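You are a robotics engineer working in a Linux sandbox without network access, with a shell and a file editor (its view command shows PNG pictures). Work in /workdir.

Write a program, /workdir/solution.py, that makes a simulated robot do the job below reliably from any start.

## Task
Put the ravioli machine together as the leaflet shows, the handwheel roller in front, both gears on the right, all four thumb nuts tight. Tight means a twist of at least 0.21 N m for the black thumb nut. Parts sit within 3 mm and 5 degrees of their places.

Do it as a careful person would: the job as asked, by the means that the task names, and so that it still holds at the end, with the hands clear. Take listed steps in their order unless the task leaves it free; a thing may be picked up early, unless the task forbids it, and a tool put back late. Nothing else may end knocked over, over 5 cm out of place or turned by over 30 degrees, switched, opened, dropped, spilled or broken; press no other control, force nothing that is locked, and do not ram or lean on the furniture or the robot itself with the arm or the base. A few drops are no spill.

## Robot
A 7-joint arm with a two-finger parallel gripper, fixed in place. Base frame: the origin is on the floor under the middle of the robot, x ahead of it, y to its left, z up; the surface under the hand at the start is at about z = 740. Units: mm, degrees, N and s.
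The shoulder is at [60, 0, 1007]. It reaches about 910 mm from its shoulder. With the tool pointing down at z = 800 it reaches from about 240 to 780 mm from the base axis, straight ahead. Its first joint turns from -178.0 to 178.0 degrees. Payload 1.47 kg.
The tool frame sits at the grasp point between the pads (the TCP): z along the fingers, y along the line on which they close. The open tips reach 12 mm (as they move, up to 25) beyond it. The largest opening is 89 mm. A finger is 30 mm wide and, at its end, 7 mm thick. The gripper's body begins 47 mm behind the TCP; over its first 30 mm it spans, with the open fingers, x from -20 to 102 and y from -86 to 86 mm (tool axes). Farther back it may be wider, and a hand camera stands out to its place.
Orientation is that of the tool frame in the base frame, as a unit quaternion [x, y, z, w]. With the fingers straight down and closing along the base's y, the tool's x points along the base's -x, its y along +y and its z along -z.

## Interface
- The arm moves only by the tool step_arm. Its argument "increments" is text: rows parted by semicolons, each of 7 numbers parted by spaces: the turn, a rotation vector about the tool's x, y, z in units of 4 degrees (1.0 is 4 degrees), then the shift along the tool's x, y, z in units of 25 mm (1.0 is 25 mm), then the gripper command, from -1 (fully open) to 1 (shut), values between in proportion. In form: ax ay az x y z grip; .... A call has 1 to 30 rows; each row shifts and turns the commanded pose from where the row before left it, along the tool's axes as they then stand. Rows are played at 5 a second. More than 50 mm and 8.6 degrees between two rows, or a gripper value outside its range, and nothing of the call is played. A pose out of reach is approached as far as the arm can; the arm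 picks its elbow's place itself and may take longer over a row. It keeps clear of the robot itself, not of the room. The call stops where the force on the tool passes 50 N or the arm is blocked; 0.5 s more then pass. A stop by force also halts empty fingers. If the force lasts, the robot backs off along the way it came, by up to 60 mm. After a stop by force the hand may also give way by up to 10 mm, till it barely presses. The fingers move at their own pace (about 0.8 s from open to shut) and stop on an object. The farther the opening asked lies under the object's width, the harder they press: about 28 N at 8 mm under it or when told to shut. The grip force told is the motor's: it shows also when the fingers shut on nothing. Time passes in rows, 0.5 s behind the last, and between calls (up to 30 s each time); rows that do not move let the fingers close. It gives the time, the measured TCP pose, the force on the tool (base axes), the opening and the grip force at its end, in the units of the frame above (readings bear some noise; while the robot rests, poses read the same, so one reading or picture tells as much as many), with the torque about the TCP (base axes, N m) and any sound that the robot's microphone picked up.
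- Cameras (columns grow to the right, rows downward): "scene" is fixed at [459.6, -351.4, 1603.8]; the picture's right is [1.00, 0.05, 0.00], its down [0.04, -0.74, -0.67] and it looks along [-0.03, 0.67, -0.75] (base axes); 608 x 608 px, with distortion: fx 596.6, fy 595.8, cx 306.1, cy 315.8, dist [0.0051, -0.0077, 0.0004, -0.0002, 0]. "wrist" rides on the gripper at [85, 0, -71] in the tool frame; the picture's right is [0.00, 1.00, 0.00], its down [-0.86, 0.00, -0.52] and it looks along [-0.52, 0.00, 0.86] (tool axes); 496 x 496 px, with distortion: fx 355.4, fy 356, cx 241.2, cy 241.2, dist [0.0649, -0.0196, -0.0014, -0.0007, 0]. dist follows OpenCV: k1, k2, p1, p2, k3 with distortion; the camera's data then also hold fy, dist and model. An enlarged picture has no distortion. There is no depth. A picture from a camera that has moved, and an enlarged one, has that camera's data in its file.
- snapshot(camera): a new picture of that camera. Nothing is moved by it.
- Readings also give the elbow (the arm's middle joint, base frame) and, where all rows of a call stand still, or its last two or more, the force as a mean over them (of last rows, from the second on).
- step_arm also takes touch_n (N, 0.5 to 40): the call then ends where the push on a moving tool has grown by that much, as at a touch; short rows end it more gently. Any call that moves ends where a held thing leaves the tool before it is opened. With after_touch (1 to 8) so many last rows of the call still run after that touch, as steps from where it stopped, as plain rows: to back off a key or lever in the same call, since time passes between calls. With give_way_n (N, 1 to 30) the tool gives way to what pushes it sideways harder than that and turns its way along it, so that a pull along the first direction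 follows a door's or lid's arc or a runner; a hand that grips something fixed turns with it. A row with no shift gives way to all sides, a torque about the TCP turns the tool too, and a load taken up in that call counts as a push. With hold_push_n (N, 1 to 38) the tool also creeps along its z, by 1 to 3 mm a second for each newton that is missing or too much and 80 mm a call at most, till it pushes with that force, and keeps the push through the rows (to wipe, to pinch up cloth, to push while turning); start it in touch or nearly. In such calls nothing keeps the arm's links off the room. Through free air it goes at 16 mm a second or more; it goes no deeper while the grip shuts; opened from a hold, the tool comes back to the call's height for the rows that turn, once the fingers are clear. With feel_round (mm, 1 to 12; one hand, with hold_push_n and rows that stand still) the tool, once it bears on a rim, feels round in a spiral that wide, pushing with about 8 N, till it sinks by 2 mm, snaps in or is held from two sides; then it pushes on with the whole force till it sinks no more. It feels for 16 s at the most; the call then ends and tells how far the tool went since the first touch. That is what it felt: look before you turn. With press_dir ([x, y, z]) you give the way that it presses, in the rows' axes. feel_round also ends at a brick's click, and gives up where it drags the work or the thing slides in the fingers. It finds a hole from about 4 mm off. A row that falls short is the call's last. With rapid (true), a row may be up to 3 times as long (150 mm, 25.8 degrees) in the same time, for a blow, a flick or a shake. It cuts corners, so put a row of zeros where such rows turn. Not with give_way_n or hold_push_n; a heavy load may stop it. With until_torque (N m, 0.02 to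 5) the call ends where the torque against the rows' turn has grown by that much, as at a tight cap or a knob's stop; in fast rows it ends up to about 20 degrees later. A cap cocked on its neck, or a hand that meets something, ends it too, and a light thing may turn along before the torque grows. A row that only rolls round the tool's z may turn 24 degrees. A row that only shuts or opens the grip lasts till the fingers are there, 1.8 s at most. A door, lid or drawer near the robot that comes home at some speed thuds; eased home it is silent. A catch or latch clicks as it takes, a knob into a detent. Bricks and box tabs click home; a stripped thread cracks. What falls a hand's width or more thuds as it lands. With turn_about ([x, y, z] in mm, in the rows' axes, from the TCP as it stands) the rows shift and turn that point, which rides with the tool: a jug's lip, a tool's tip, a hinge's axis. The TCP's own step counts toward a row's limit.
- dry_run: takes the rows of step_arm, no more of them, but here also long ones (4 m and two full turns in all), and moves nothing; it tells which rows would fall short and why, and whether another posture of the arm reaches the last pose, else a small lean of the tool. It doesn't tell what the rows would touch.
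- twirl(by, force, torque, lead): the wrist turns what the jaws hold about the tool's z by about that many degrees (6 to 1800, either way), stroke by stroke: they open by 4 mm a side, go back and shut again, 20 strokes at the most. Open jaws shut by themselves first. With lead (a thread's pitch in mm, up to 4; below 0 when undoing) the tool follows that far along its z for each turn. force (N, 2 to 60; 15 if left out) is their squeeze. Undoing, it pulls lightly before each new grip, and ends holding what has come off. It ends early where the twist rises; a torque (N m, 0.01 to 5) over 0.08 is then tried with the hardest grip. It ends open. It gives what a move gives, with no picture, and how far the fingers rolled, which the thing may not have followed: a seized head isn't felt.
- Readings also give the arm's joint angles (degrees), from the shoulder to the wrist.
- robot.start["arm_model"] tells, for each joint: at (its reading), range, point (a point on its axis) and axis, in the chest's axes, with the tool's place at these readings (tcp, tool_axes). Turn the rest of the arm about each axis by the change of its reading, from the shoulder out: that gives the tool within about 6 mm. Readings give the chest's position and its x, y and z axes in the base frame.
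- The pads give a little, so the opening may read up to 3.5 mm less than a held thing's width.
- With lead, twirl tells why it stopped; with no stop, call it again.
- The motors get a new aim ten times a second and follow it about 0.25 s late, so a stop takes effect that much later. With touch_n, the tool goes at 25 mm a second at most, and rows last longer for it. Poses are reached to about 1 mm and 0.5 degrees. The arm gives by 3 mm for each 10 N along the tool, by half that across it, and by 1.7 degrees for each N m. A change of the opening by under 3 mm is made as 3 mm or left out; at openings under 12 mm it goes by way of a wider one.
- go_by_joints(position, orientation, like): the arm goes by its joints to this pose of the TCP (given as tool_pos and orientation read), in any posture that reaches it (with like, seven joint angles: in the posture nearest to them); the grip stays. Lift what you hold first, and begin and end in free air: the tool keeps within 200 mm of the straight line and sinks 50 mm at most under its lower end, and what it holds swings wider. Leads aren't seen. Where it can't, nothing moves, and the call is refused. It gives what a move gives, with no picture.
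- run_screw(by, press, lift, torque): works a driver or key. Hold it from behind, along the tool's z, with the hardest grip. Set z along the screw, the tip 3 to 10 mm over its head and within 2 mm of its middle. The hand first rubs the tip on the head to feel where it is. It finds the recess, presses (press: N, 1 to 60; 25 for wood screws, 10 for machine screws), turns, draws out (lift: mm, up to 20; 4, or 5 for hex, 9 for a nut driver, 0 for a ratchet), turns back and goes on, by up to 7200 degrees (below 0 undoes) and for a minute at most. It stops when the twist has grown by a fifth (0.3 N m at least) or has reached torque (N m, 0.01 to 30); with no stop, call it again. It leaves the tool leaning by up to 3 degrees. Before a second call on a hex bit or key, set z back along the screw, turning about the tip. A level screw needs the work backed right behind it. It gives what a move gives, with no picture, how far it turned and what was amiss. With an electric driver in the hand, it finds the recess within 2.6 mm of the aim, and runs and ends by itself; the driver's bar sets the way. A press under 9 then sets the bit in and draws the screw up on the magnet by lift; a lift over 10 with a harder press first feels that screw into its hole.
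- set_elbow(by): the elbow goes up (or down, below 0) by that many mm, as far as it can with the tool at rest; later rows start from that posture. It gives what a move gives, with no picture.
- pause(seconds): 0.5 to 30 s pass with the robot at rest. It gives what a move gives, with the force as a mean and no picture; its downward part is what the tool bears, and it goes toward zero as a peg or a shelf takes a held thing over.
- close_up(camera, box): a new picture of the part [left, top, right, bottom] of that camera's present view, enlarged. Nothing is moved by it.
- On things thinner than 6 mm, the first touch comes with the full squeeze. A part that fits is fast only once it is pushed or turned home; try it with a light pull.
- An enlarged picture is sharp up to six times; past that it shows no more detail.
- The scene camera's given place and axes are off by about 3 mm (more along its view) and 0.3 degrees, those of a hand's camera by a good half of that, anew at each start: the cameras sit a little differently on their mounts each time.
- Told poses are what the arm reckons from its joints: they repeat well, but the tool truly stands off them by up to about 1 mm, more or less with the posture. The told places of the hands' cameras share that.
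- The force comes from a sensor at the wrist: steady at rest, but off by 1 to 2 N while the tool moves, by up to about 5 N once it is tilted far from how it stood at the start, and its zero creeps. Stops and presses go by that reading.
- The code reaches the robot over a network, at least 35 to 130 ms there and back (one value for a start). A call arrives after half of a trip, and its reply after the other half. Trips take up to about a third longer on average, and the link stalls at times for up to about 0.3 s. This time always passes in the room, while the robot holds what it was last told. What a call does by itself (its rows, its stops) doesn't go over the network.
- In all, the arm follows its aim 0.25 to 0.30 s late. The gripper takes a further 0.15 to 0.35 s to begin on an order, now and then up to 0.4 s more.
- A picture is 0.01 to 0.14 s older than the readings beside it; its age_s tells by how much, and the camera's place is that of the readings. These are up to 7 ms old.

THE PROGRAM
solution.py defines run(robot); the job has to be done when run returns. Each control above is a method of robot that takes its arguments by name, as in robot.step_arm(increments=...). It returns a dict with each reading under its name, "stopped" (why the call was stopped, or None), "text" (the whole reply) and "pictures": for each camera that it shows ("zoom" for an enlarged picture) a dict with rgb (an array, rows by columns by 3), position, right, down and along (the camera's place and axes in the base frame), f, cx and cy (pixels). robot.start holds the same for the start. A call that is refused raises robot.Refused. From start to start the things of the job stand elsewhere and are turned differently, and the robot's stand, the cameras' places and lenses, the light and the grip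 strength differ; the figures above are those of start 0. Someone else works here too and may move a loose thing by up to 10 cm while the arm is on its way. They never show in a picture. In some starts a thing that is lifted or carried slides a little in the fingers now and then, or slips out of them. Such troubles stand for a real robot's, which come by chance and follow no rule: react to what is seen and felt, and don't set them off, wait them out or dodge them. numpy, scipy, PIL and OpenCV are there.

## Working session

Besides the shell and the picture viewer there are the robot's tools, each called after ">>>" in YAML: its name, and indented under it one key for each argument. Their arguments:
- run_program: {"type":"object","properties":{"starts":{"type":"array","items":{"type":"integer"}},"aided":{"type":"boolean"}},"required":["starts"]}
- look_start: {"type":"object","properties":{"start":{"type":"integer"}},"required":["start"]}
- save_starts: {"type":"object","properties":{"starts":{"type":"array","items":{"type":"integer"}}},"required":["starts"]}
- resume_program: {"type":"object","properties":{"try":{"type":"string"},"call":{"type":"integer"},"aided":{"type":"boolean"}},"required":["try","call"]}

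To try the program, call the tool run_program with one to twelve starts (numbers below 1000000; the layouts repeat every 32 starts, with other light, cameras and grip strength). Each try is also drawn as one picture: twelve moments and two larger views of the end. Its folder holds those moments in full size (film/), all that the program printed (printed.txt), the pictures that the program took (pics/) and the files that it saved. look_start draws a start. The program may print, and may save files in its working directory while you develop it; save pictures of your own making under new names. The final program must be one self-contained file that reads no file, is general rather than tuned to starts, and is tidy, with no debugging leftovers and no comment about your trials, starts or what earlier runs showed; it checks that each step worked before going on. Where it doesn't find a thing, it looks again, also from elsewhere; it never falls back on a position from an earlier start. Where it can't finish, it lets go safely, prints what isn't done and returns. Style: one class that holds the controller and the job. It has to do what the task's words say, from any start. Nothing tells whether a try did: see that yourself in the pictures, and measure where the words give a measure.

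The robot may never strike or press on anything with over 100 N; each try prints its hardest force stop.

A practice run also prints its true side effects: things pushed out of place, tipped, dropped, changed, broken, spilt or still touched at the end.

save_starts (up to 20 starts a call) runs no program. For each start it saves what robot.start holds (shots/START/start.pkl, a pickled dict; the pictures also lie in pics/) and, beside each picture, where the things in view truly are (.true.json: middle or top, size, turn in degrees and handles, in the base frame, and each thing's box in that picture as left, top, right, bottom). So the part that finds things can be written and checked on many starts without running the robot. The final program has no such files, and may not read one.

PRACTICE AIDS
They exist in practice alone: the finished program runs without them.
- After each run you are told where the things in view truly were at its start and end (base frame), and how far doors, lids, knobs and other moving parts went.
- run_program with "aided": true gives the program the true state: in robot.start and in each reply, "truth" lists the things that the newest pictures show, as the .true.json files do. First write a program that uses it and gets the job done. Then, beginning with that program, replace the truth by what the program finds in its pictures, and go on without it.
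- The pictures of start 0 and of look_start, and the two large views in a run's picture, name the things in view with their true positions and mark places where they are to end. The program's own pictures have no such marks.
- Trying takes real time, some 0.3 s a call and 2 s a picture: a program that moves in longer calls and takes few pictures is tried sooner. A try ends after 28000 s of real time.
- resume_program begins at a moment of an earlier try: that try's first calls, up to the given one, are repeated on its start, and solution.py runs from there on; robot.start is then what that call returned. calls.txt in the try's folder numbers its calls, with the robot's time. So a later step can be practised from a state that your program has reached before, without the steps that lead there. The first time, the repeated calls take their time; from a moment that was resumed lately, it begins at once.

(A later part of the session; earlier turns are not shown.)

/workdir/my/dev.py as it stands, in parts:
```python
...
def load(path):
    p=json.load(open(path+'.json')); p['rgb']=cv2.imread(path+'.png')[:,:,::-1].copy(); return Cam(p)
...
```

View /workdir/my/a.png

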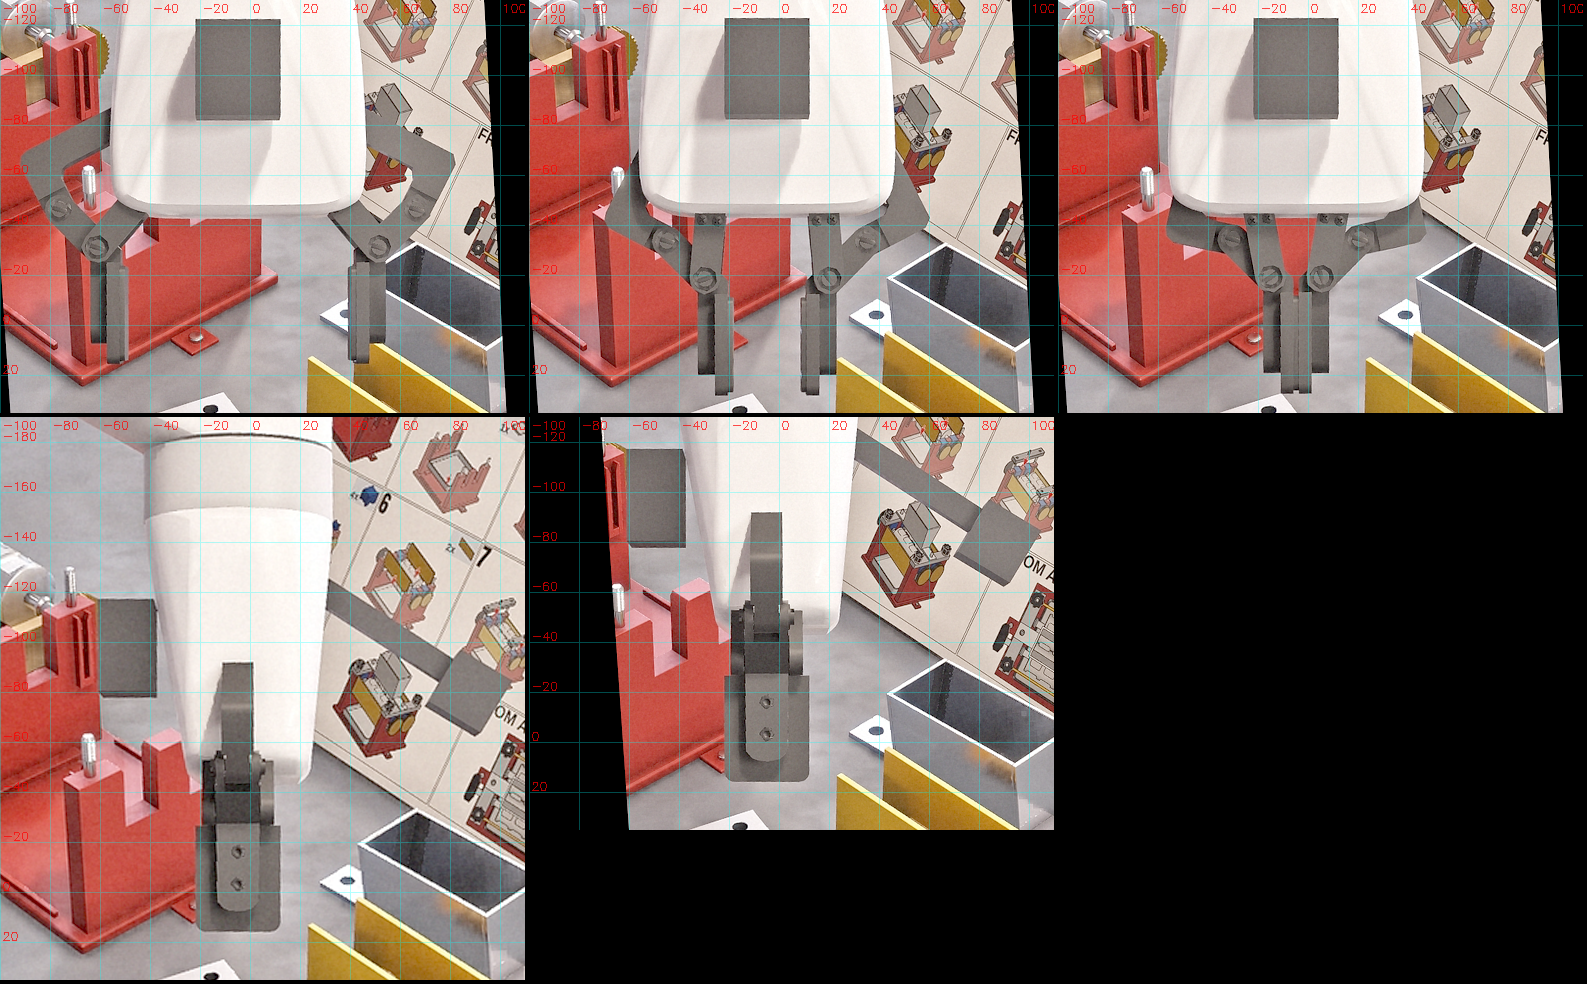

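```bash
mkdir -p /workdir/src; cd /workdir/src; cat > p1_geometry.py <<'E'
"""Put the ravioli machine together as the leaflet shows.

The program fits shape models to the edges in the hand camera's pictures, plans
each grip against those shapes and the arm's reach, sets each part in under a
force guard and looks again to see that it sits.  Units: mm, degrees, N.
"""
import itertools
from functools import lru_cache
from types import SimpleNamespace as Record

import cv2
import numpy as np
from scipy.spatial.transform import Rotation

TABLE = 740.0
X, Y, Z = np.eye(3)
SIDES = (-1, 1)


# ---------------------------------------------------------------------------
# Poses (4 x 4 matrices)

def shift(x=0.0, y=0.0, z=0.0):
    pose = np.eye(4)
    pose[:3, 3] = x, y, z
    return pose


def turn(axis, degrees):
    pose = np.eye(4)
    pose[:3, :3] = cv2.Rodrigues(np.radians(degrees) * np.asarray(axis, float))[0]
    return pose


def pose_of(axes, origin):
    """The pose whose x, y and z axes are the rows of axes."""
    pose = shift(*origin)
    pose[:3, :3] = Rotation.from_matrix(np.transpose(axes)).as_matrix()
    return pose


def inverse(pose):
    return np.linalg.inv(pose)


def apply(pose, points):
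    return np.asarray(points, float) @ pose[:3, :3].T + pose[:3, 3]


def unit(vectors):
    vectors = np.asarray(vectors, float)
    return vectors / (np.linalg.norm(vectors, axis=-1, keepdims=True) + 1e-12)


def rotation_vector(pose):
    return Rotation.from_matrix(pose[..., :3, :3]).as_rotvec(degrees=True)


def apart(first, second):
    """Distance and angle between two poses."""
    step = inverse(first) @ second
    return np.linalg.norm(step[:3, 3]), np.linalg.norm(rotation_vector(step))


# ---------------------------------------------------------------------------
# Solids: rows of centre (3), axes (9), half sizes (3) and 1 for a cylinder

def box(xs, ys, zs, is_round=0):
    limits = np.sort([xs, ys, zs], axis=1).astype(float)
    return np.r_[limits.mean(1), np.eye(3).ravel(), np.diff(limits)[:, 0] / 2, is_round][None]


def moved(solids, pose):
    solids = solids.copy()
    solids[:, :3] = apply(pose, solids[:, :3])
    solids[:, 3:12] = (solids[:, 3:12].reshape(-1, 3, 3) @ pose[:3, :3].T).reshape(-1, 9)
    return solids


def along(start, end, across=X):
    """A pose at start whose z axis points to end, and the distance to end."""
    way = np.subtract(end, start, dtype=float)
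    side = unit(np.cross(way, across if abs(unit(way) @ across) < 0.9 else np.roll(across, 1)))
    return pose_of([np.cross(side, unit(way)), side, unit(way)], start), np.linalg.norm(way)


def rod(start, end, radius):
    pose, length = along(start, end)
    return moved(box((-radius, radius), (-radius, radius), (0, length), 1), pose)


def beam(start, end, wide, thick, beyond=0):
    """A box from start to end that is wide along x."""
    pose, length = along(start, end)
    return moved(box((-wide / 2, wide / 2), (-thick / 2, thick / 2),
                     (-beyond, length + beyond)), pose)


def distance(solid, points):
    """Signed distance of the points from one solid."""
    local = np.abs((points - solid[:3]) @ solid[3:12].reshape(3, 3).T)
    if solid[15]:
        local[:, 0] = np.hypot(local[:, 0], local[:, 1])
        local[:, 1] = 0
    local -= solid[12:15]
    outside = np.maximum(local, 0)
    return np.sqrt(np.einsum('ij,ij->i', outside, outside)) + np.minimum(local.max(1), 0)


def clearances(solids, points, radii, most=30.0):
    """Least gap to the solids for each set of spheres (sets x spheres x 3), up to most."""
    flat = points.reshape(-1, 3)
    sizes = np.broadcast_to(radii, points.shape[:2]).ravel()
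    owner = np.repeat(np.arange(len(points)), points.shape[1])
    gaps = np.full(len(points), float(most))
    columns, reach = np.ascontiguousarray(flat.T), sizes + most
    for solid in solids:
        extent = solid[12:15] @ np.abs(solid[3:12].reshape(3, 3))
        near = np.flatnonzero(np.abs(columns[0] - solid[0]) < extent[0] + reach)
        for axis in (2, 1):
            near = near[np.abs(columns[axis, near] - solid[axis]) < extent[axis] + reach[near]]
        if len(near):
            np.minimum.at(gaps, owner[near], distance(solid, flat[near]) - sizes[near])
    return gaps


def hidden(solids, points, eye, grow):
    """Which points lie behind one of the solids (grown by so much), seen from the eye."""
    if not len(solids) or not len(points):
        return np.zeros(len(points), bool)
    axes = solids[:, 3:12].reshape(-1, 3, 3).transpose(0, 2, 1)
    half = np.maximum(solids[:, None, 12:15] + grow, 0.05)
    start = (points - solids[:, None, :3]) @ axes
    way = (eye - points) @ axes + 1e-9
    first, second = (-half - start) / way, (half - start) / way
    enter, leave = np.minimum(first, second).max(2), np.maximum(first, second).min(2)
    a = (way[..., :2] ** 2).sum(2)
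    b = (way[..., :2] * start[..., :2]).sum(2)
    root = np.sqrt(np.maximum(b * b - a * ((start[..., :2] ** 2).sum(2) - half[..., 0] ** 2), 0))
    is_round = solids[:, 15:] > 0
    enter = np.where(is_round, np.maximum(enter, (-b - root) / a), enter)
    leave = np.where(is_round, np.minimum(leave, (-b + root) / a), leave)
    return ((enter < leave) & (leave > 0) & (enter < 1)).any(0)


def surface(solid, spacing, inset=0.0):
    """Points on the surface of one solid."""
    half = np.maximum(solid[12:15] - inset, 0.01)
    steps = [np.linspace(-1, 1, int(np.ceil(2 * h / spacing)) + 1) for h in half]
    grid = np.stack(np.meshgrid(*steps), -1).reshape(-1, 3)
    grid = grid[np.abs(grid).max(1) > 0.999]
    if solid[15]:
        flat = grid[:, :2]
        flat *= np.abs(flat).max(1, keepdims=True) / (np.hypot(*flat.T)[:, None] + 1e-9)
    return (grid * half) @ solid[3:12].reshape(3, 3) + solid[:3]


def spheres(solids, finest=4.0):
    """Centres and radii of spheres that line the solids, the coarser the bulkier."""
    centres, radii = [], []
    for solid in solids:
        thinnest = solid[12:15].min()
        radius = 0.0 if thinnest < 5 else min(0.6 * thinnest, 10.0)
        centres.append(surface(solid, max(finest, 1.5 * radius), 0.85 * radius))
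        radii.append(np.full(len(centres[-1]), radius))
    return np.vstack(centres), np.concatenate(radii)

E
cat > p2_shapes.py <<'E'

# ---------------------------------------------------------------------------
# Shapes: solids, the edges that show in a picture, and colours

def chain(corners, closed=True):
    corners = np.asarray(corners, float)
    edges = np.stack([corners, np.roll(corners, -1, 0)], 1)
    return edges if closed else edges[:-1]


def level(outline, z, closed=True):
    return chain(np.insert(np.asarray(outline, float), 2, z, 1), closed)


def prism(outline, axis, ends):
    faces = [np.insert(np.asarray(outline, float), axis, end, 1) for end in ends]
    return np.concatenate([chain(faces[0]), chain(faces[1]), np.stack(faces, 1)])


def rectangle(xs, ys):
    return [(xs[0], ys[0]), (xs[1], ys[0]), (xs[1], ys[1]), (xs[0], ys[1])]


def circle(centre, radius, axis=2):
    angles = np.linspace(0, 2 * np.pi, int(np.clip(2.5 * radius, 12, 36)), endpoint=False)
    outline = 1.01 * radius * np.c_[np.cos(angles), np.sin(angles)]
    return chain(np.insert(outline, axis, 0, 1) + centre)


def mirrored(edges, axis):
    return np.concatenate([edges, edges * (1 - 2 * np.eye(3)[axis])])


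def both(limit):
    return -limit, limit


def samples(edges, spacing):
    """Points along the edges, and the way that the edge runs at each."""
    ways = edges[:, 1] - edges[:, 0]
    counts = np.maximum(1, np.round(np.linalg.norm(ways, axis=1) / spacing)).astype(int)
    index = np.repeat(np.arange(len(edges)), counts)
    part = np.concatenate([(np.arange(n) + 0.5) / n for n in counts])
    return edges[index, 0] + ways[index] * part[:, None], unit(ways[index])


def shape(solids, edges, spacing, tubes=(), colours=(), walls=None):
    """tubes: (start, end, radius) of round bodies, whose outline depends on the view.
    colours: (name, solids).  walls: what hides the edges, if not the solids."""
    solids = np.vstack(solids)
    points, ways = samples(np.concatenate(edges), spacing)
    skins = {name: np.vstack([surface(solid, 2 * spacing, 1.0) for solid in np.vstack(bodies)])
             for name, bodies in colours}
    return Record(solids=solids, walls=solids if walls is None else np.vstack(walls),
                  points=points, ways=ways, spacing=spacing, tubes=tubes, skins=skins,
                  hull=spheres(solids, 2 * spacing))


def frame_shape():
    half = [(75, 8), (75, 120), (42, 120), (40, 117), (40, 76), (13, 76), (13, 117), (11, 120)]
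    plate = half + [(-y, z) for y, z in half[::-1]]
    edges = [mirrored(prism(plate, 0, (77.2, 93)), 0), level(rectangle(both(100), both(85)), 5.5)]
    red, studs, tubes = [box(both(100), both(85), (0, 8))], [], []
    for side in SIDES:
        xs = (77 * side, 93 * side)
        red += [box(xs, both(75), (0, 76)), box(xs, both(13), (76, 120)),
                box((100 * side, 118 * side), both(12), (0, 5)),
                box((67 * side, 77 * side), both(50), (8, 12)),
                box(both(66), (77 * side, 81 * side), (8, 12))]
        for end in SIDES:
            x, y = 85 * side, 60 * end
            red += [box(xs, (40 * end, 75 * end), (76, 120)),
                    box((71.2 * side, 77 * side), (y - 6, y + 6), (62, 118))]
            studs.append(rod((x, y, 120), (x, y, 148), 4))
            tubes.append(((x, y, 122), (x, y, 146), 4))
            edges.append(circle((x, y, 148), 3))
    return shape(red + studs, edges, 4.0, tubes, [('red', red)])


def bearing_shape(colour):
    """The white ones have their groove on top, the blue ones below."""
    grooved, plain, floor, wall = (22, 0, 15.7, 19.5) if colour == 'white' else (0, 22, 6.3, 2.5)
    ear = [(12.5, 6), (12.5, 16.5), (8.5, 16.5), (8.5, 13)]
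    half = ear + [(-x, y) for x, y in ear[::-1]]
    groove = [(-6, grooved), (-6, wall), (-2.5, floor), (2.5, floor), (6, wall), (6, grooved)]
    edges = [mirrored(level(half, grooved), 1),
             level(half + [(-x, -y) for x, y in half], plain),
             mirrored(chain([(12.5, y, z) for y, z in groove], False), 0),
             mirrored(chain([(-12.5, 2.5, floor), (12.5, 2.5, floor)], False), 1),
             mirrored(np.array([[(x, y, 2), (x, y, 20)] for x, y in half[1:3] + half[5:7]]), 1)]
    solids = [box(both(12.5), both(13), (plain, floor))]
    for side in SIDES:
        solids.append(box(both(12.5), (6 * side, 13 * side), (floor, grooved)))
        solids += [box((8.5 * end, 12.5 * end), (12 * side, 16.5 * side), (0, 22)) for end in SIDES]
    return shape(solids, edges, 1.5, colours=[(colour, solids)])


def roller_shape(handwheel):
    """The origin is the middle of the drum; the gear is at +x."""
    bodies = [(-50, 50, 26), (104, 114, 25.5), (-108 if handwheel else -99, 104, 6),
              (-71, -67, 9), (67, 71, 9)] + [(-128, -108.5, 25)] * handwheel
    solids = [rod((a, 0, 0), (b, 0, 0), radius) for a, b, radius in bodies]
    edges = [circle((x, 0, 0), radius, 0) for a, b, radius in bodies for x in (a, b)]
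    tubes = [((a, 0, 0), (b, 0, 0), radius) for a, b, radius in bodies]
    colours = [('yellow', solids[1:2])] + [('black', solids[5:])] * handwheel
    return shape(solids, edges, 3.0, tubes, colours)


def guard_shape():
    solids = [box(both(76), both(2), (0, 50))]
    outline = [(-76, 50), (76, 50), (76, 3), (73, 0), (-73, 0), (-76, 3)]
    return shape(solids, [prism(outline, 1, both(2))], 3.0, colours=[('yellow', solids)])


def bar_shape():
    solids = [box(both(12), both(75), (0, 12)), rod((0, 0, 12), (0, 0, 28), 4)]
    edges = [prism(rectangle(both(12), both(75)), 2, (0, 12)), circle((0, 0, 28), 2)]
    edges += [circle((0, 60 * side, z), 4.8) for side in SIDES for z in (0, 12)]
    return shape(solids, edges, 3.0, [((0, 0, 13), (0, 0, 24), 4)])


def nut_shape():
    knob, collar = rod((0, 0, 5), (0, 0, 19), 13), rod((0, 0, 0), (0, 0, 5), 9)
    angles = np.radians(np.arange(0, 360, 7.5))
    star = (13.25 + 1.25 * np.cos(8 * angles))[:, None] * np.c_[np.cos(angles), np.sin(angles)]
    edges = [level(star, 19), level(star, 5), circle((0, 0, 19), 4.7), circle((0, 0, 0), 9),
             circle((0, 0, 0), 4.7)]
    return shape([rod((0, 0, 5), (0, 0, 19), 14.2), collar], edges, 1.5,
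                 colours=[('black', [knob]), ('yellow', [collar])], walls=[knob, collar])


def hopper_shape():
    edges = [level(rectangle(both(53), both(28)), 65), level(rectangle(both(50), both(25)), 65)]
    solids = []
    for side in SIDES:
        tab = [(56 * side, 14), (97 * side, 14), (97 * side, -14), (56 * side, -14)]
        edges += [level(tab, 3, False), circle((85 * side, 0, 3), 5),
                  mirrored(chain([(53, 28 * side, 65), (53, 16.5 * side, 0)], False), 0),
                  chain([(-53, 16.5 * side, 0), (53, 16.5 * side, 0)], False)]
        xs = (50 * side, 53 * side)
        solids += [beam((0, 15 * side, 0.3), (0, 26.5 * side, 64.7), 106, 3),
                   box((50 * side, 97 * side), both(14), (0, 3)),
                   box(xs, both(17), (0, 25)), box(xs, both(21), (25, 45)),
                   box(xs, both(25), (45, 65))]
    return shape(solids, edges, 3.0)


def pan_shape():
    corner = [(64.3, 67), (62, 72), (57, 74.3)]
    half = corner + [(-x, y) for x, y in corner[::-1]]
    outline = np.array(half + [(-x, -y) for x, y in half])
    solids = [box(both(65), both(75), (0, 2))]
    for side in SIDES:
        solids += [box((62 * side, 65 * side), both(75), (0, 20)),
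                   box(both(65), (72 * side, 75 * side), (0, 20))]
    return shape(solids, [level(outline, 20)], 3.0)


def cradle_shape():
    """The origin lies under the middle of the front roller."""
    wood = [box(both(91), (-26, 106), (0, 6))]
    edges = [level(rectangle(both(91), (-26, 106)), 6)]
    for side in SIDES:
        xs = (79 * side, 91 * side)
        wood.append(box(xs, (-26, 106), (6, 30)))
        for ys in ((-26, -7), (7, 73), (87, 106)):
            wood.append(box(xs, ys, (30, 42)))
            edges.append(level(rectangle(xs, ys), 42))
    return shape(wood, edges, 3.0, colours=[('wood', wood)])


def rack_shape():
    wood = [box(both(50), both(32), (0, 16))]
    return shape(wood, [prism(rectangle(both(50), both(32)), 2, (0, 16))], 3.0,
                 colours=[('wood', wood)])


SHAPES = {'frame': frame_shape(), 'cradle': cradle_shape(), 'rack': rack_shape(),
          'pan': pan_shape(), 'white bearing': bearing_shape('white'),
          'blue bearing': bearing_shape('blue'), 'plain roller': roller_shape(False),
          'handwheel roller': roller_shape(True), 'guard': guard_shape(), 'bar': bar_shape(),
          'nut': nut_shape(), 'hopper': hopper_shape()}


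def solids_of(things, which='solids'):
    return np.vstack([np.empty((0, 16))] +
                     [moved(getattr(SHAPES[thing.kind], which), thing.pose) for thing in things])


# ---------------------------------------------------------------------------
# The hand, in the tool's axes

def fingertip(opening):
    """How far the tips reach beyond the TCP; the fingers swing on links."""
    return np.sqrt(50 ** 2 - (opening / 2 - 10.5) ** 2) - 24.9


@lru_cache(maxsize=None)
def hand_shape(opening):
    half, tip = opening / 2, fingertip(opening)
    solids = [box((-23, 27), both(50), (-100, -47)), box(both(32), both(46), (-140, -85)),
              rod((0, 0, -140), (0, 0, -230), 40), box((-57, -32), both(17), (-121, -79)),
              moved(box(both(13), both(14), both(13)), shift(90, 0, -81) @ turn(Y, -31)),
              rod((82, 0, -88), (33, 0, -121), 7)]
    for side in SIDES:
        joint, elbow = (0, side * (half + 11.5), tip - 46), (0, side * (half + 27), tip - 62)
        knuckle = (0, side * (46 + 0.42 * opening), -43 - 0.27 * opening)
        solids += [box(both(16), (side * half, side * (half + 7)), (tip - 40, tip)),
                   box(both(8.5), (side * (half + 7), side * (half + 14)), (tip - 42, tip - 8)),
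                   beam(joint, elbow, 28, 14, 6), beam(joint, (0, side * 18, -60), 28, 12),
                   beam(elbow, knuckle, 14, 12, 5), beam(knuckle, (0, side * 42, -80), 14, 12)]
    solids = np.vstack(solids)
    return Record(solids=solids, hull=spheres(solids))

E
cat > p3_vision.py <<'E'

# ---------------------------------------------------------------------------
# Vision

def make_view(picture, camera, cover):
    """A picture with its edges and colours; cover holds the solids of the hand."""
    rgb = np.asarray(picture['rgb'], np.float32)
    soft = cv2.GaussianBlur(rgb, (0, 0), 0.8)
    tone = 100 * np.log(soft + 30)
    slopes = [cv2.Sobel(tone, -1, dx, 1 - dx, scale=1 / 8) for dx in (1, 0)]
    return Record(camera=camera, cover=cover, size=np.array(rgb.shape[1::-1]), slopes=slopes,
                  colours=colour_maps(soft), dist=picture.get('dist', np.zeros(5)),
                  focal=np.array([picture['f'], picture.get('fy', picture['f'])]),
                  centre=np.array([picture['cx'], picture['cy']]) - 0.5)


def colour_maps(rgb):
    """How much each pixel has of each colour, judged against the grey of the table."""
    pixels = rgb[::4, ::4].reshape(-1, 3)
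    grey = pixels[(np.ptp(pixels, axis=1) < 0.3 * pixels.max(1)) & (pixels.max(1) > 55)]
    red, green, blue = np.moveaxis(rgb / (np.median(grey, 0) if len(grey) else 128), 2, 0) + 0.05
    light = (red + green + blue) / 3

    def ramp(value, none, full):
        return np.clip((value - none) / (full - none), 0, 1).astype(np.float32)

    plain = ramp(np.abs(red - blue) / light, 0.6, 0.35)
    warm = ramp(green / red, 0.42, 0.55)
    return {'red': ramp(green / red, 0.62, 0.45) * ramp(blue / red, 0.7, 0.5),
            'blue': ramp(red / blue, 0.7, 0.5),
            'yellow': warm * ramp(blue / green, 0.55, 0.38),
            'wood': warm * ramp(blue / red, 0.75, 0.6),
            'white': plain * ramp(light, 1.0, 1.35),
            'black': plain * ramp(light, 0.9, 0.6)}


def project(view, points):
    """Pixels of the points, and which of them fall into the picture."""
    local = apply(inverse(view.camera), points)
    x, y = (local[:, :2] / np.maximum(local[:, 2:], 1)).T
    k1, k2, p1, p2, k3 = view.dist
    r2 = np.minimum(x * x + y * y, 1.5)
    gain = 1 + r2 * (k1 + r2 * (k2 + r2 * k3))
    pixels = np.c_[x * gain + 2 * p1 * x * y + p2 * (r2 + 2 * x * x),
                   y * gain + 2 * p2 * x * y + p1 * (r2 + 2 * y * y)] * view.focal + view.centre
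    return pixels, (local[:, 2] > 20) & ((pixels > 4) & (pixels < view.size - 5)).all(1)


def ray(view, pixel):
    return unit(view.camera[:3, :3] @ np.r_[(pixel - view.centre) / view.focal, 1])


def pick(image, pixels):
    pixels = np.asarray(pixels, np.float32)
    return cv2.remap(image, pixels[..., 0], pixels[..., 1], cv2.INTER_LINEAR,
                     borderMode=cv2.BORDER_REPLICATE)


def outline(form, eye):
    """Edge points of a shape that it does not hide itself, seen from the eye (its own axes)."""
    points, ways = [form.points], [form.ways]
    for start, end, radius in form.tubes:
        axis = unit(np.subtract(end, start))
        toward = np.cross(np.cross(axis, eye - start), axis)
        lean = min(radius / (np.linalg.norm(toward) + 1e-9), 1)
        for side in SIDES:
            out = unit(toward) * lean + side * np.cross(axis, unit(toward)) * np.sqrt(1 - lean ** 2)
            more = samples(np.array([[start, end]]) + radius * out, form.spacing)
            points.append(more[0])
            ways.append(more[1])
    points, ways = np.vstack(points), np.vstack(ways)
    keep = ~hidden(form.walls, points, eye, -0.5) & (np.abs((unit(eye - points) * ways).sum(1)) < 0.97)
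    return points[keep], ways[keep]


def in_sight(view, points, others):
    seen = project(view, points)[1]
    eye = view.camera[:3, 3]
    seen[seen] = ~(hidden(view.cover, points[seen], eye, 1.0) | hidden(others, points[seen], eye, -0.3))
    return seen


def in_the_way(view, form, pose, solids):
    """Those of the solids that could hide a part of the shape."""
    eye = view.camera[:3, 3]
    middle = apply(pose, form.points.mean(0))
    size = np.linalg.norm(form.points - form.points.mean(0), axis=1).max()
    way = middle - eye
    part = np.clip((solids[:, :3] - eye) @ way / (way @ way), 0, 1)
    off = np.linalg.norm(solids[:, :3] - eye - part[:, None] * way, axis=1)
    return solids[off < size + np.linalg.norm(solids[:, 12:15], axis=1)]


def visible_edges(view, form, pose, others):
    points, ways = outline(form, apply(inverse(pose), view.camera[:3, 3]))
    seen = in_sight(view, apply(pose, points), in_the_way(view, form, pose, others))
    return points[seen], ways[seen]


def edge_offsets(view, points, ways, reach):
    """For each edge point: how many pixels away the picture has such an edge, how sure
    that is, and the pixels per mm that a move of the point makes toward it."""
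    pixels = project(view, points)[0]
    tangent = unit(project(view, points + 0.2 * ways)[0] - pixels)
    normal = np.c_[-tangent[:, 1], tangent[:, 0]]
    steps = np.arange(-reach - 0.5, reach + 0.6, 0.5)
    line = pixels[:, None] + normal[:, None] * steps[:, None]
    gx, gy = (pick(slope, line) for slope in view.slopes)
    across, lengthwise = (np.linalg.norm(gx * way[:, None, :1] + gy * way[:, None, 1:], axis=2)
                          for way in (normal, tangent))
    strength = np.maximum(across - 1.2 * lengthwise, 0)[:, 1:-1]
    peak = (across[:, 1:-1] >= across[:, 2:]) & (across[:, 1:-1] > across[:, :-2])
    merit = peak * np.sqrt(strength) * np.exp(-(steps[1:-1] / reach) ** 2)
    rows, best = np.arange(len(points)), merit.argmax(1)
    before, at, after = (across[rows, best + k] for k in range(3))
    offset = steps[best + 1] + 0.25 * np.clip((before - after) / np.minimum(before - 2 * at + after, -1e-6), -2, 2)
    sure = np.clip((strength * peak)[rows, best] / 6 - 0.25, 0, 1)
    local = apply(inverse(view.camera), points)
    pull = np.c_[normal, -(normal * local[:, :2]).sum(1) / local[:, 2]] * view.focal[0] / local[:, 2:]
    return offset, sure, pull @ view.camera[:3, :3].T


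def sensitivity(points, pull, basis):
    """Pixels per mm and per degree of a move along and about the axes of the basis."""
    spin = np.radians(np.cross(points - basis[:3, 3], pull))
    return np.c_[pull @ basis[:3, :3], spin @ basis[:3, :3]]


def nudge(step):
    return shift(*step[:3]) @ turn(step[3:], 1)


def robust_step(rows, offsets, sure, stiffness, so_far, reach):
    """The least-squares step, with little weight on edges that belong to something else."""
    step = np.zeros(len(stiffness))
    for scale in np.maximum(0.5, reach * 0.6 ** np.arange(1, 7)):
        weight = sure / (1 + ((offsets - rows @ step) / scale) ** 2)
        step = np.linalg.solve(rows.T @ (rows * weight[:, None]) + np.diag(stiffness),
                               rows.T @ (weight * offsets) - stiffness * so_far)
    return step


def fit(form, pose, views, others, slack, basis=None, reaches=(6, 4, 3, 2, 2)):
    """Fit a shape to the pictures.  slack tells how far it may be off along and about the
    axes of the basis (the base's axes at its origin, if left out)."""
    basis = shift(*pose[:3, 3]) if basis is None else basis
    in_basis = inverse(basis) @ pose
    stiffness = 3 / np.maximum(slack, 1e-3) ** 2
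    total = np.zeros(6)
    for count, reach in enumerate(reaches):
        if count in (0, 2):
            edges = [(view, *visible_edges(view, form, pose, others)) for view in views]
        found = []
        for view, points, ways in edges:
            if len(points):
                points = apply(pose, points)
                offsets, sure, pull = edge_offsets(view, points, ways @ pose[:3, :3].T, reach)
                found.append((sensitivity(points, pull, basis @ shift(*total[:3])), offsets, sure))
        if not found:
            break
        total += robust_step(*map(np.concatenate, zip(*found)), stiffness, total, reach)
        pose = basis @ nudge(total) @ in_basis
    return pose


def judge(form, pose, views, others):
    """How well the pictures bear out a shape at this pose: the share of its edges and of its
    colours that is there, and how much of it is in sight (1 for a whole view from above)."""
    edges, colours = [np.empty(0)], [np.empty(0)]
    for view in views:
        points, ways = visible_edges(view, form, pose, others)
        if not len(points):
            continue
        offsets, sure, pull = edge_offsets(view, apply(pose, points), ways @ pose[:3, :3].T, 3)
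        allowed = np.maximum(1.2, 0.7 * np.linalg.norm(pull, axis=1))
        edges.append(sure * np.exp(-0.5 * (offsets / allowed) ** 2))
        eye = apply(inverse(pose), view.camera[:3, 3])
        for name, skin in form.skins.items():
            skin = apply(pose, skin[~hidden(form.walls, skin, eye, -1.2)])
            skin = skin[in_sight(view, skin, in_the_way(view, form, pose, others))]
            if len(skin):
                colours.append(pick(view.colours[name], project(view, skin)[0][:, None])[:, 0])
    edges, colours = np.concatenate(edges), np.concatenate(colours)
    return Record(edges=edges.sum() / max(len(edges), 1),
                  colour=colours.mean() if len(colours) else 1.0,
                  seen=len(edges) / len(outline(form, 500 * Z)[0]))


def open_pixels(view, others):
    """1 where neither the hand nor one of the other solids is in the picture."""
    mask = np.ones(view.size[::-1], np.float32)
    for solid in np.vstack([view.cover, others]):
        corners = surface(solid, solid[12] if solid[15] else np.inf, -0.5)
        corners = corners[apply(inverse(view.camera), corners)[:, 2] > 15]
        if len(corners) > 2:
            pixels = np.clip(project(view, corners)[0], -4000, 4000)
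            cv2.fillConvexPoly(mask, cv2.convexHull(pixels.round().astype(np.int32)), 0)
    return mask


BINS = 12


def evidence(views, masks, grid, cell, colours):
    """For a level grid of points: how much the pictures show an edge running each of BINS
    ways there, and each of the colours."""
    size = grid.shape[:2]
    total, weight = np.zeros((BINS + len(colours), *size), np.float32), np.zeros(size, np.float32)
    angles = np.arange(BINS) * np.pi / BINS
    for view, mask in zip(views, masks):
        pixels, inside = project(view, grid.reshape(-1, 3))
        pixels, inside = pixels.reshape(*size, 2).astype(np.float32), inside.reshape(size)
        seen = pick(mask, pixels) * inside
        if not seen.any():
            continue
        gx, gy = (pick(slope, pixels) for slope in view.slopes)
        per_y, per_x = (unit(step).astype(np.float32) for step in np.gradient(pixels, axis=(0, 1)))
        dx, dy = (gx * per[..., :1] + gy * per[..., 1:] for per in (per_x, per_y))
        xx, xy, yy = (dx * dx).sum(2), (dx * dy).sum(2), (dy * dy).sum(2)
        power = xx + yy + 1e-6
        sure = np.clip(np.sqrt(power) / 7 - 0.25, 0, 1)
        for index, angle in enumerate(angles):
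            sin, cos = np.float32(np.sin(angle)), np.float32(np.cos(angle))
            share = (xx * sin * sin - 2 * xy * sin * cos + yy * cos * cos) / power
            total[index] += seen * sure * np.clip(5 * share - 3.7, 0, 1)
        for index, name in enumerate(colours):
            total[BINS + index] += seen * pick(view.colours[name], pixels)
        weight += seen
    total /= weight + 0.1
    clutter = total[:BINS].mean(0)
    for layer in total[:BINS]:
        layer[:] = cv2.dilate(layer, np.ones((2, 2))) * 0.5 + 0.5 * cv2.dilate(layer, np.ones((3, 3))) - 0.7 * clutter
    return total


def search(form, rest, views, others, area, headings, count, cell):
    """The likeliest poses of a shape that lies as rest says.  area is a pose on the table
    with the limits of x and y in its axes."""
    origin, xs, ys = area
    eye = apply(inverse(rest), 3000 * Z)
    points, ways = outline(form, eye)
    points, ways = apply(rest, points), ways @ rest[:3, :3].T
    flat = np.flatnonzero(np.abs(ways[:, 2]) < 0.5)
    flat = flat[np.linspace(0, len(flat) - 1, min(len(flat), 120)).astype(int)]
    probes = [(point, np.arctan2(way[1], way[0]), 1 / len(flat))
              for point, way in zip(points[flat], ways[flat])]
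    names = list(form.skins)
    skins = [apply(rest, skin[~hidden(form.walls, skin, eye, -1.2)]) for skin in form.skins.values()]
    shown = sum(map(len, skins))
    for name, skin in zip(names, skins):
        some = skin[::max(1, shown // 30)]
        probes += [(point, name, 0.5 * len(skin) / len(some) / shown) for point in some]

    rim = int(max(np.hypot(*probe[0][:2]) for probe in probes) / cell) + 2
    x, y = (low + cell * np.arange(-rim, int((high - low) / cell) + rim + 1) for low, high in (xs, ys))
    plane = apply(origin, np.stack(np.broadcast_arrays(x, y[:, None], 0), -1))
    masks = [open_pixels(view, others) for view in views]
    storey = 2.5 * cell
    layers = {}
    for point, _, _ in probes:
        layers.setdefault(round(point[2] / storey), []).append(point[2])
    layers = {key: evidence(views, masks, plane + np.mean(heights) * Z, cell, names)
              for key, heights in layers.items()}

    rows, columns = len(y) - 2 * rim, len(x) - 2 * rim
    best, best_heading = np.full((rows, columns), -1, np.float32), np.zeros((rows, columns))
    for heading in headings:
        spin = turn(Z, heading)[:2, :2] / cell
        score = np.zeros((rows, columns), np.float32)
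        for point, what, weight in probes:
            index = (BINS + names.index(what) if isinstance(what, str)
                     else round((what + np.radians(heading)) / np.pi * BINS) % BINS)
            column, row = np.round(spin @ point[:2]).astype(int) + rim
            score += weight * layers[round(point[2] / storey)][index, row:row + rows, column:column + columns]
        best_heading[score > best] = heading
        best = np.maximum(best, score)

    found = []
    for _ in range(count):
        row, column = np.unravel_index(best.argmax(), best.shape)
        found.append((best[row, column], origin @ shift(x[column + rim], y[row + rim])
                      @ turn(Z, best_heading[row, column]) @ rest))
        cv2.circle(best, (int(column), int(row)), int(14 / cell), -1, -1)
    return found


def calibrate(frame, views):
    """The frame's pose and the error of the camera's mount, from views on all sides."""
    form, total = SHAPES['frame'], np.zeros(12)
    stiffness = 3 / np.array([20, 20, 0.05, 0.001, 0.001, 5, 2, 2, 2, 0.25, 0.25, 0.25]) ** 2
    pose = frame
    for reach in (6, 4, 3, 2, 2, 2):
        found = []
        for view in views:
            view = Record(**{**vars(view), 'camera': view.camera @ nudge(total[6:])})
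            points, ways = visible_edges(view, form, pose, np.empty((0, 16)))
            points = apply(pose, points)
            offsets, sure, pull = edge_offsets(view, points, ways @ pose[:3, :3].T, reach)
            found.append((np.c_[sensitivity(points, pull, pose), -sensitivity(points, pull, view.camera)],
                          offsets, sure))
        total += robust_step(*map(np.concatenate, zip(*found)), stiffness, total, reach)
        pose = frame @ nudge(total[:6])
    return pose, nudge(total[6:])

E
cat > p4_arm.py <<'E'

# ---------------------------------------------------------------------------
# The arm's kinematics, for many postures at once

def make_arm(start):
    model = start['arm_model']
    chest = pose_of(start['chest axes'], start['chest position'])
    arm = Record(at=np.array(model['at']), limits=np.array(model['range']),
                 points=apply(chest, model['point']), axes=unit(model['axis']) @ chest[:3, :3].T,
                 tool=tool_pose(start))
    arm.shoulder = arm.points[1]
    arm.stretch = np.linalg.norm(np.diff(arm.points[[1, 3, 5]], axis=0), axis=1).sum()
    return arm


def tool_pose(reply):
    return pose_of(Rotation.from_quat(reply['orientation']).as_matrix().T, reply['tool_pos'])


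def forward(arm, joints):
    """Tool poses, and a point and the axis of each joint."""
    link = np.tile(np.eye(4), (len(joints), 1, 1))
    points, axes = [], []
    for point, axis, angle in zip(arm.points, arm.axes, np.radians(joints - arm.at).T):
        points.append(link[:, :3, :3] @ point + link[:, :3, 3])
        axes.append(link[:, :3, :3] @ axis)
        twist = np.zeros((4, 4))
        twist[:3, :3], twist[:3, 3] = np.cross(np.eye(3), axis), np.cross(point, axis)
        link = link @ (np.eye(4) + np.sin(angle)[:, None, None] * twist
                       + (1 - np.cos(angle))[:, None, None] * (twist @ twist))
    return link @ arm.tool, np.stack(points, 1), np.stack(axes, 1)


def postures(arm, poses):
    """Joint angles for the tool poses, with the elbow upright; NaN where there are none."""
    wrist = poses[:, :3, 3] - 247 * poses[:, :3, 2] - arm.shoulder
    bearing = np.arctan2(wrist[:, 1], wrist[:, 0])
    outward = np.c_[np.cos(bearing), np.sin(bearing), 0 * bearing]
    lean = np.degrees(np.arcsin((poses[:, :3, 2] * outward).sum(1)))
    heading = np.degrees(np.arctan2(poses[:, 1, 1], poses[:, 0, 1])) + 90
    span = np.clip(np.hypot(wrist[:, 0], wrist[:, 1]) - 76, 150, 600)
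    joints = np.zeros((len(poses), 7))
    joints[:, 0], joints[:, 6] = np.degrees(bearing), np.degrees(bearing) - heading
    joints[:, 1], joints[:, 3] = 0.17 * span - 75, 215 - 0.22 * span
    joints[:, 5] = np.maximum(70 - lean, 20)
    free, busy = [0, 1, 3, 4, 5, 6], np.arange(len(poses))
    for _ in range(30):
        tool, points, axes = forward(arm, joints[busy])
        error = np.c_[poses[busy, :3, 3] - tool[:, :3, 3],
                      5 * rotation_vector(poses[busy] @ np.linalg.inv(tool))]
        slope = np.concatenate([np.radians(np.cross(axes, tool[:, None, :3, 3] - points)), 5 * axes], 2)[:, free]
        step = np.linalg.solve(slope @ slope.transpose(0, 2, 1) + 0.02 * np.eye(6), slope @ error[..., None])[..., 0]
        joints[np.ix_(busy, free)] += step * np.minimum(1, 25 / (np.abs(step).max(1, keepdims=True) + 1e-9))
        busy = busy[np.abs(error).max(1) > 0.5]
        if not len(busy):
            break
    joints[:, 6] = (joints[:, 6] + 180) % 360 - 180
    joints[busy] = np.nan
    return joints


def strain(arm, joints):
    """How awkward each posture is; infinite where the arm should not take it."""
    known = np.nan_to_num(joints)
    reach = np.linalg.norm(forward(arm, known)[1][:, 5] - arm.shoulder, axis=1)
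    _, shoulder, _, _, forearm, wrist, roll = known.T
    spare = np.minimum(known - arm.limits[:, 0], arm.limits[:, 1] - known)

    def beyond(value, easy, hard):
        return np.maximum((value - easy) / (hard - easy), 0) ** 2

    cost = (np.abs(roll) / 200 + 2 * beyond(np.abs(roll), 110, 160) + 2 * beyond(np.abs(forearm), 45, 110)
            + 2 * beyond(np.abs(wrist), 35, 10) + 2 * beyond(-shoulder, 30, 65)
            + 2 * beyond(reach, arm.stretch - 50, arm.stretch - 10))
    fine = ((spare[:, :6].min(1) > 8) & (spare[:, 6] > 15) & (np.abs(forearm) < 125)
            & (reach < arm.stretch - 10) & ~np.isnan(joints).any(1))
    return np.where(fine, cost, np.inf)


def arm_spheres(arm, joints):
    """Spheres that cover the forearm and the wrist."""
    tool, points, _ = forward(arm, joints)
    elbow, wrist, top = points[:, 3], points[:, 5], tool[:, :3, 3] - 247 * tool[:, :3, 2]
    centres = [elbow + part * (wrist - elbow) for part in np.linspace(0, 1, 8)]
    return np.stack(centres + [(wrist + top) / 2, top], 1), np.array([70.0] * 8 + [60, 50])

E
cat > build.sh <<'E'
#!/bin/bash
cd /workdir/src; cat p[0-9]_*.py > /workdir/my/core.py
E
chmod +x build.sh; ./build.sh; cd ../my; python3 - <<'E'
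import time; t=time.time()
from core import *
print(time.time()-t)
import pickle
np.set_printoptions(precision=1,suppress=True,linewidth=200)
st=pickle.load(open('../shots/6/start.pkl','rb')); arm=make_arm(st); print(arm.stretch)
for k,v in SHAPES.items(): print(k,len(v.solids),len(v.points),len(v.hull[0]),{a:len(b) for a,b in v.skins.items()})
print(len(hand_shape(30).hull[0]))
rng=np.random.default_rng(0)
q=np.c_[rng.uniform(-60,100,2000),rng.uniform(-40,55,2000),np.zeros(2000),rng.uniform(35,160,2000),rng.uniform(-60,60,2000),rng.uniform(20,110,2000),rng.uniform(-150,150,2000)]
P=forward(arm,q)[0]; ok=(P[:,2,2]<-0.45)&(P[:,2,3]>745)&(P[:,2,3]<1150); q=q[ok];P=P[ok]
t=time.time(); q2=postures(arm,P); print(len(q),time.time()-t,np.isnan(q2[:,0]).mean(),(np.abs(q2-q).max(1)>2).mean())
bad=~(np.abs(q2-q).max(1)<2); print(np.c_[q[bad],q2[bad]][:10])
E
```

```text
0.44660186767578125
648.8597449887206
frame 23 1056 2940 {'red': 3208}
cradle 9 394 1976 {'wood': 2322}
rack 1 236 294 {'wood': 544}
pan 5 182 2176 {}
white bearing 7 346 596 {'white': 566}
blue bearing 7 346 596 {'blue': 566}
plain roller 5 334 454 {'yellow': 236}
handwheel roller 6 406 554 {'yellow': 236, 'black': 226}
guard 1 274 540 {'yellow': 468}
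bar 2 308 234 {}
nut 2 188 188 {'black': 258, 'yellow': 98}
hopper 10 464 1656 {}
1858
768 0.01574397087097168 0.0 0.0
[]
```

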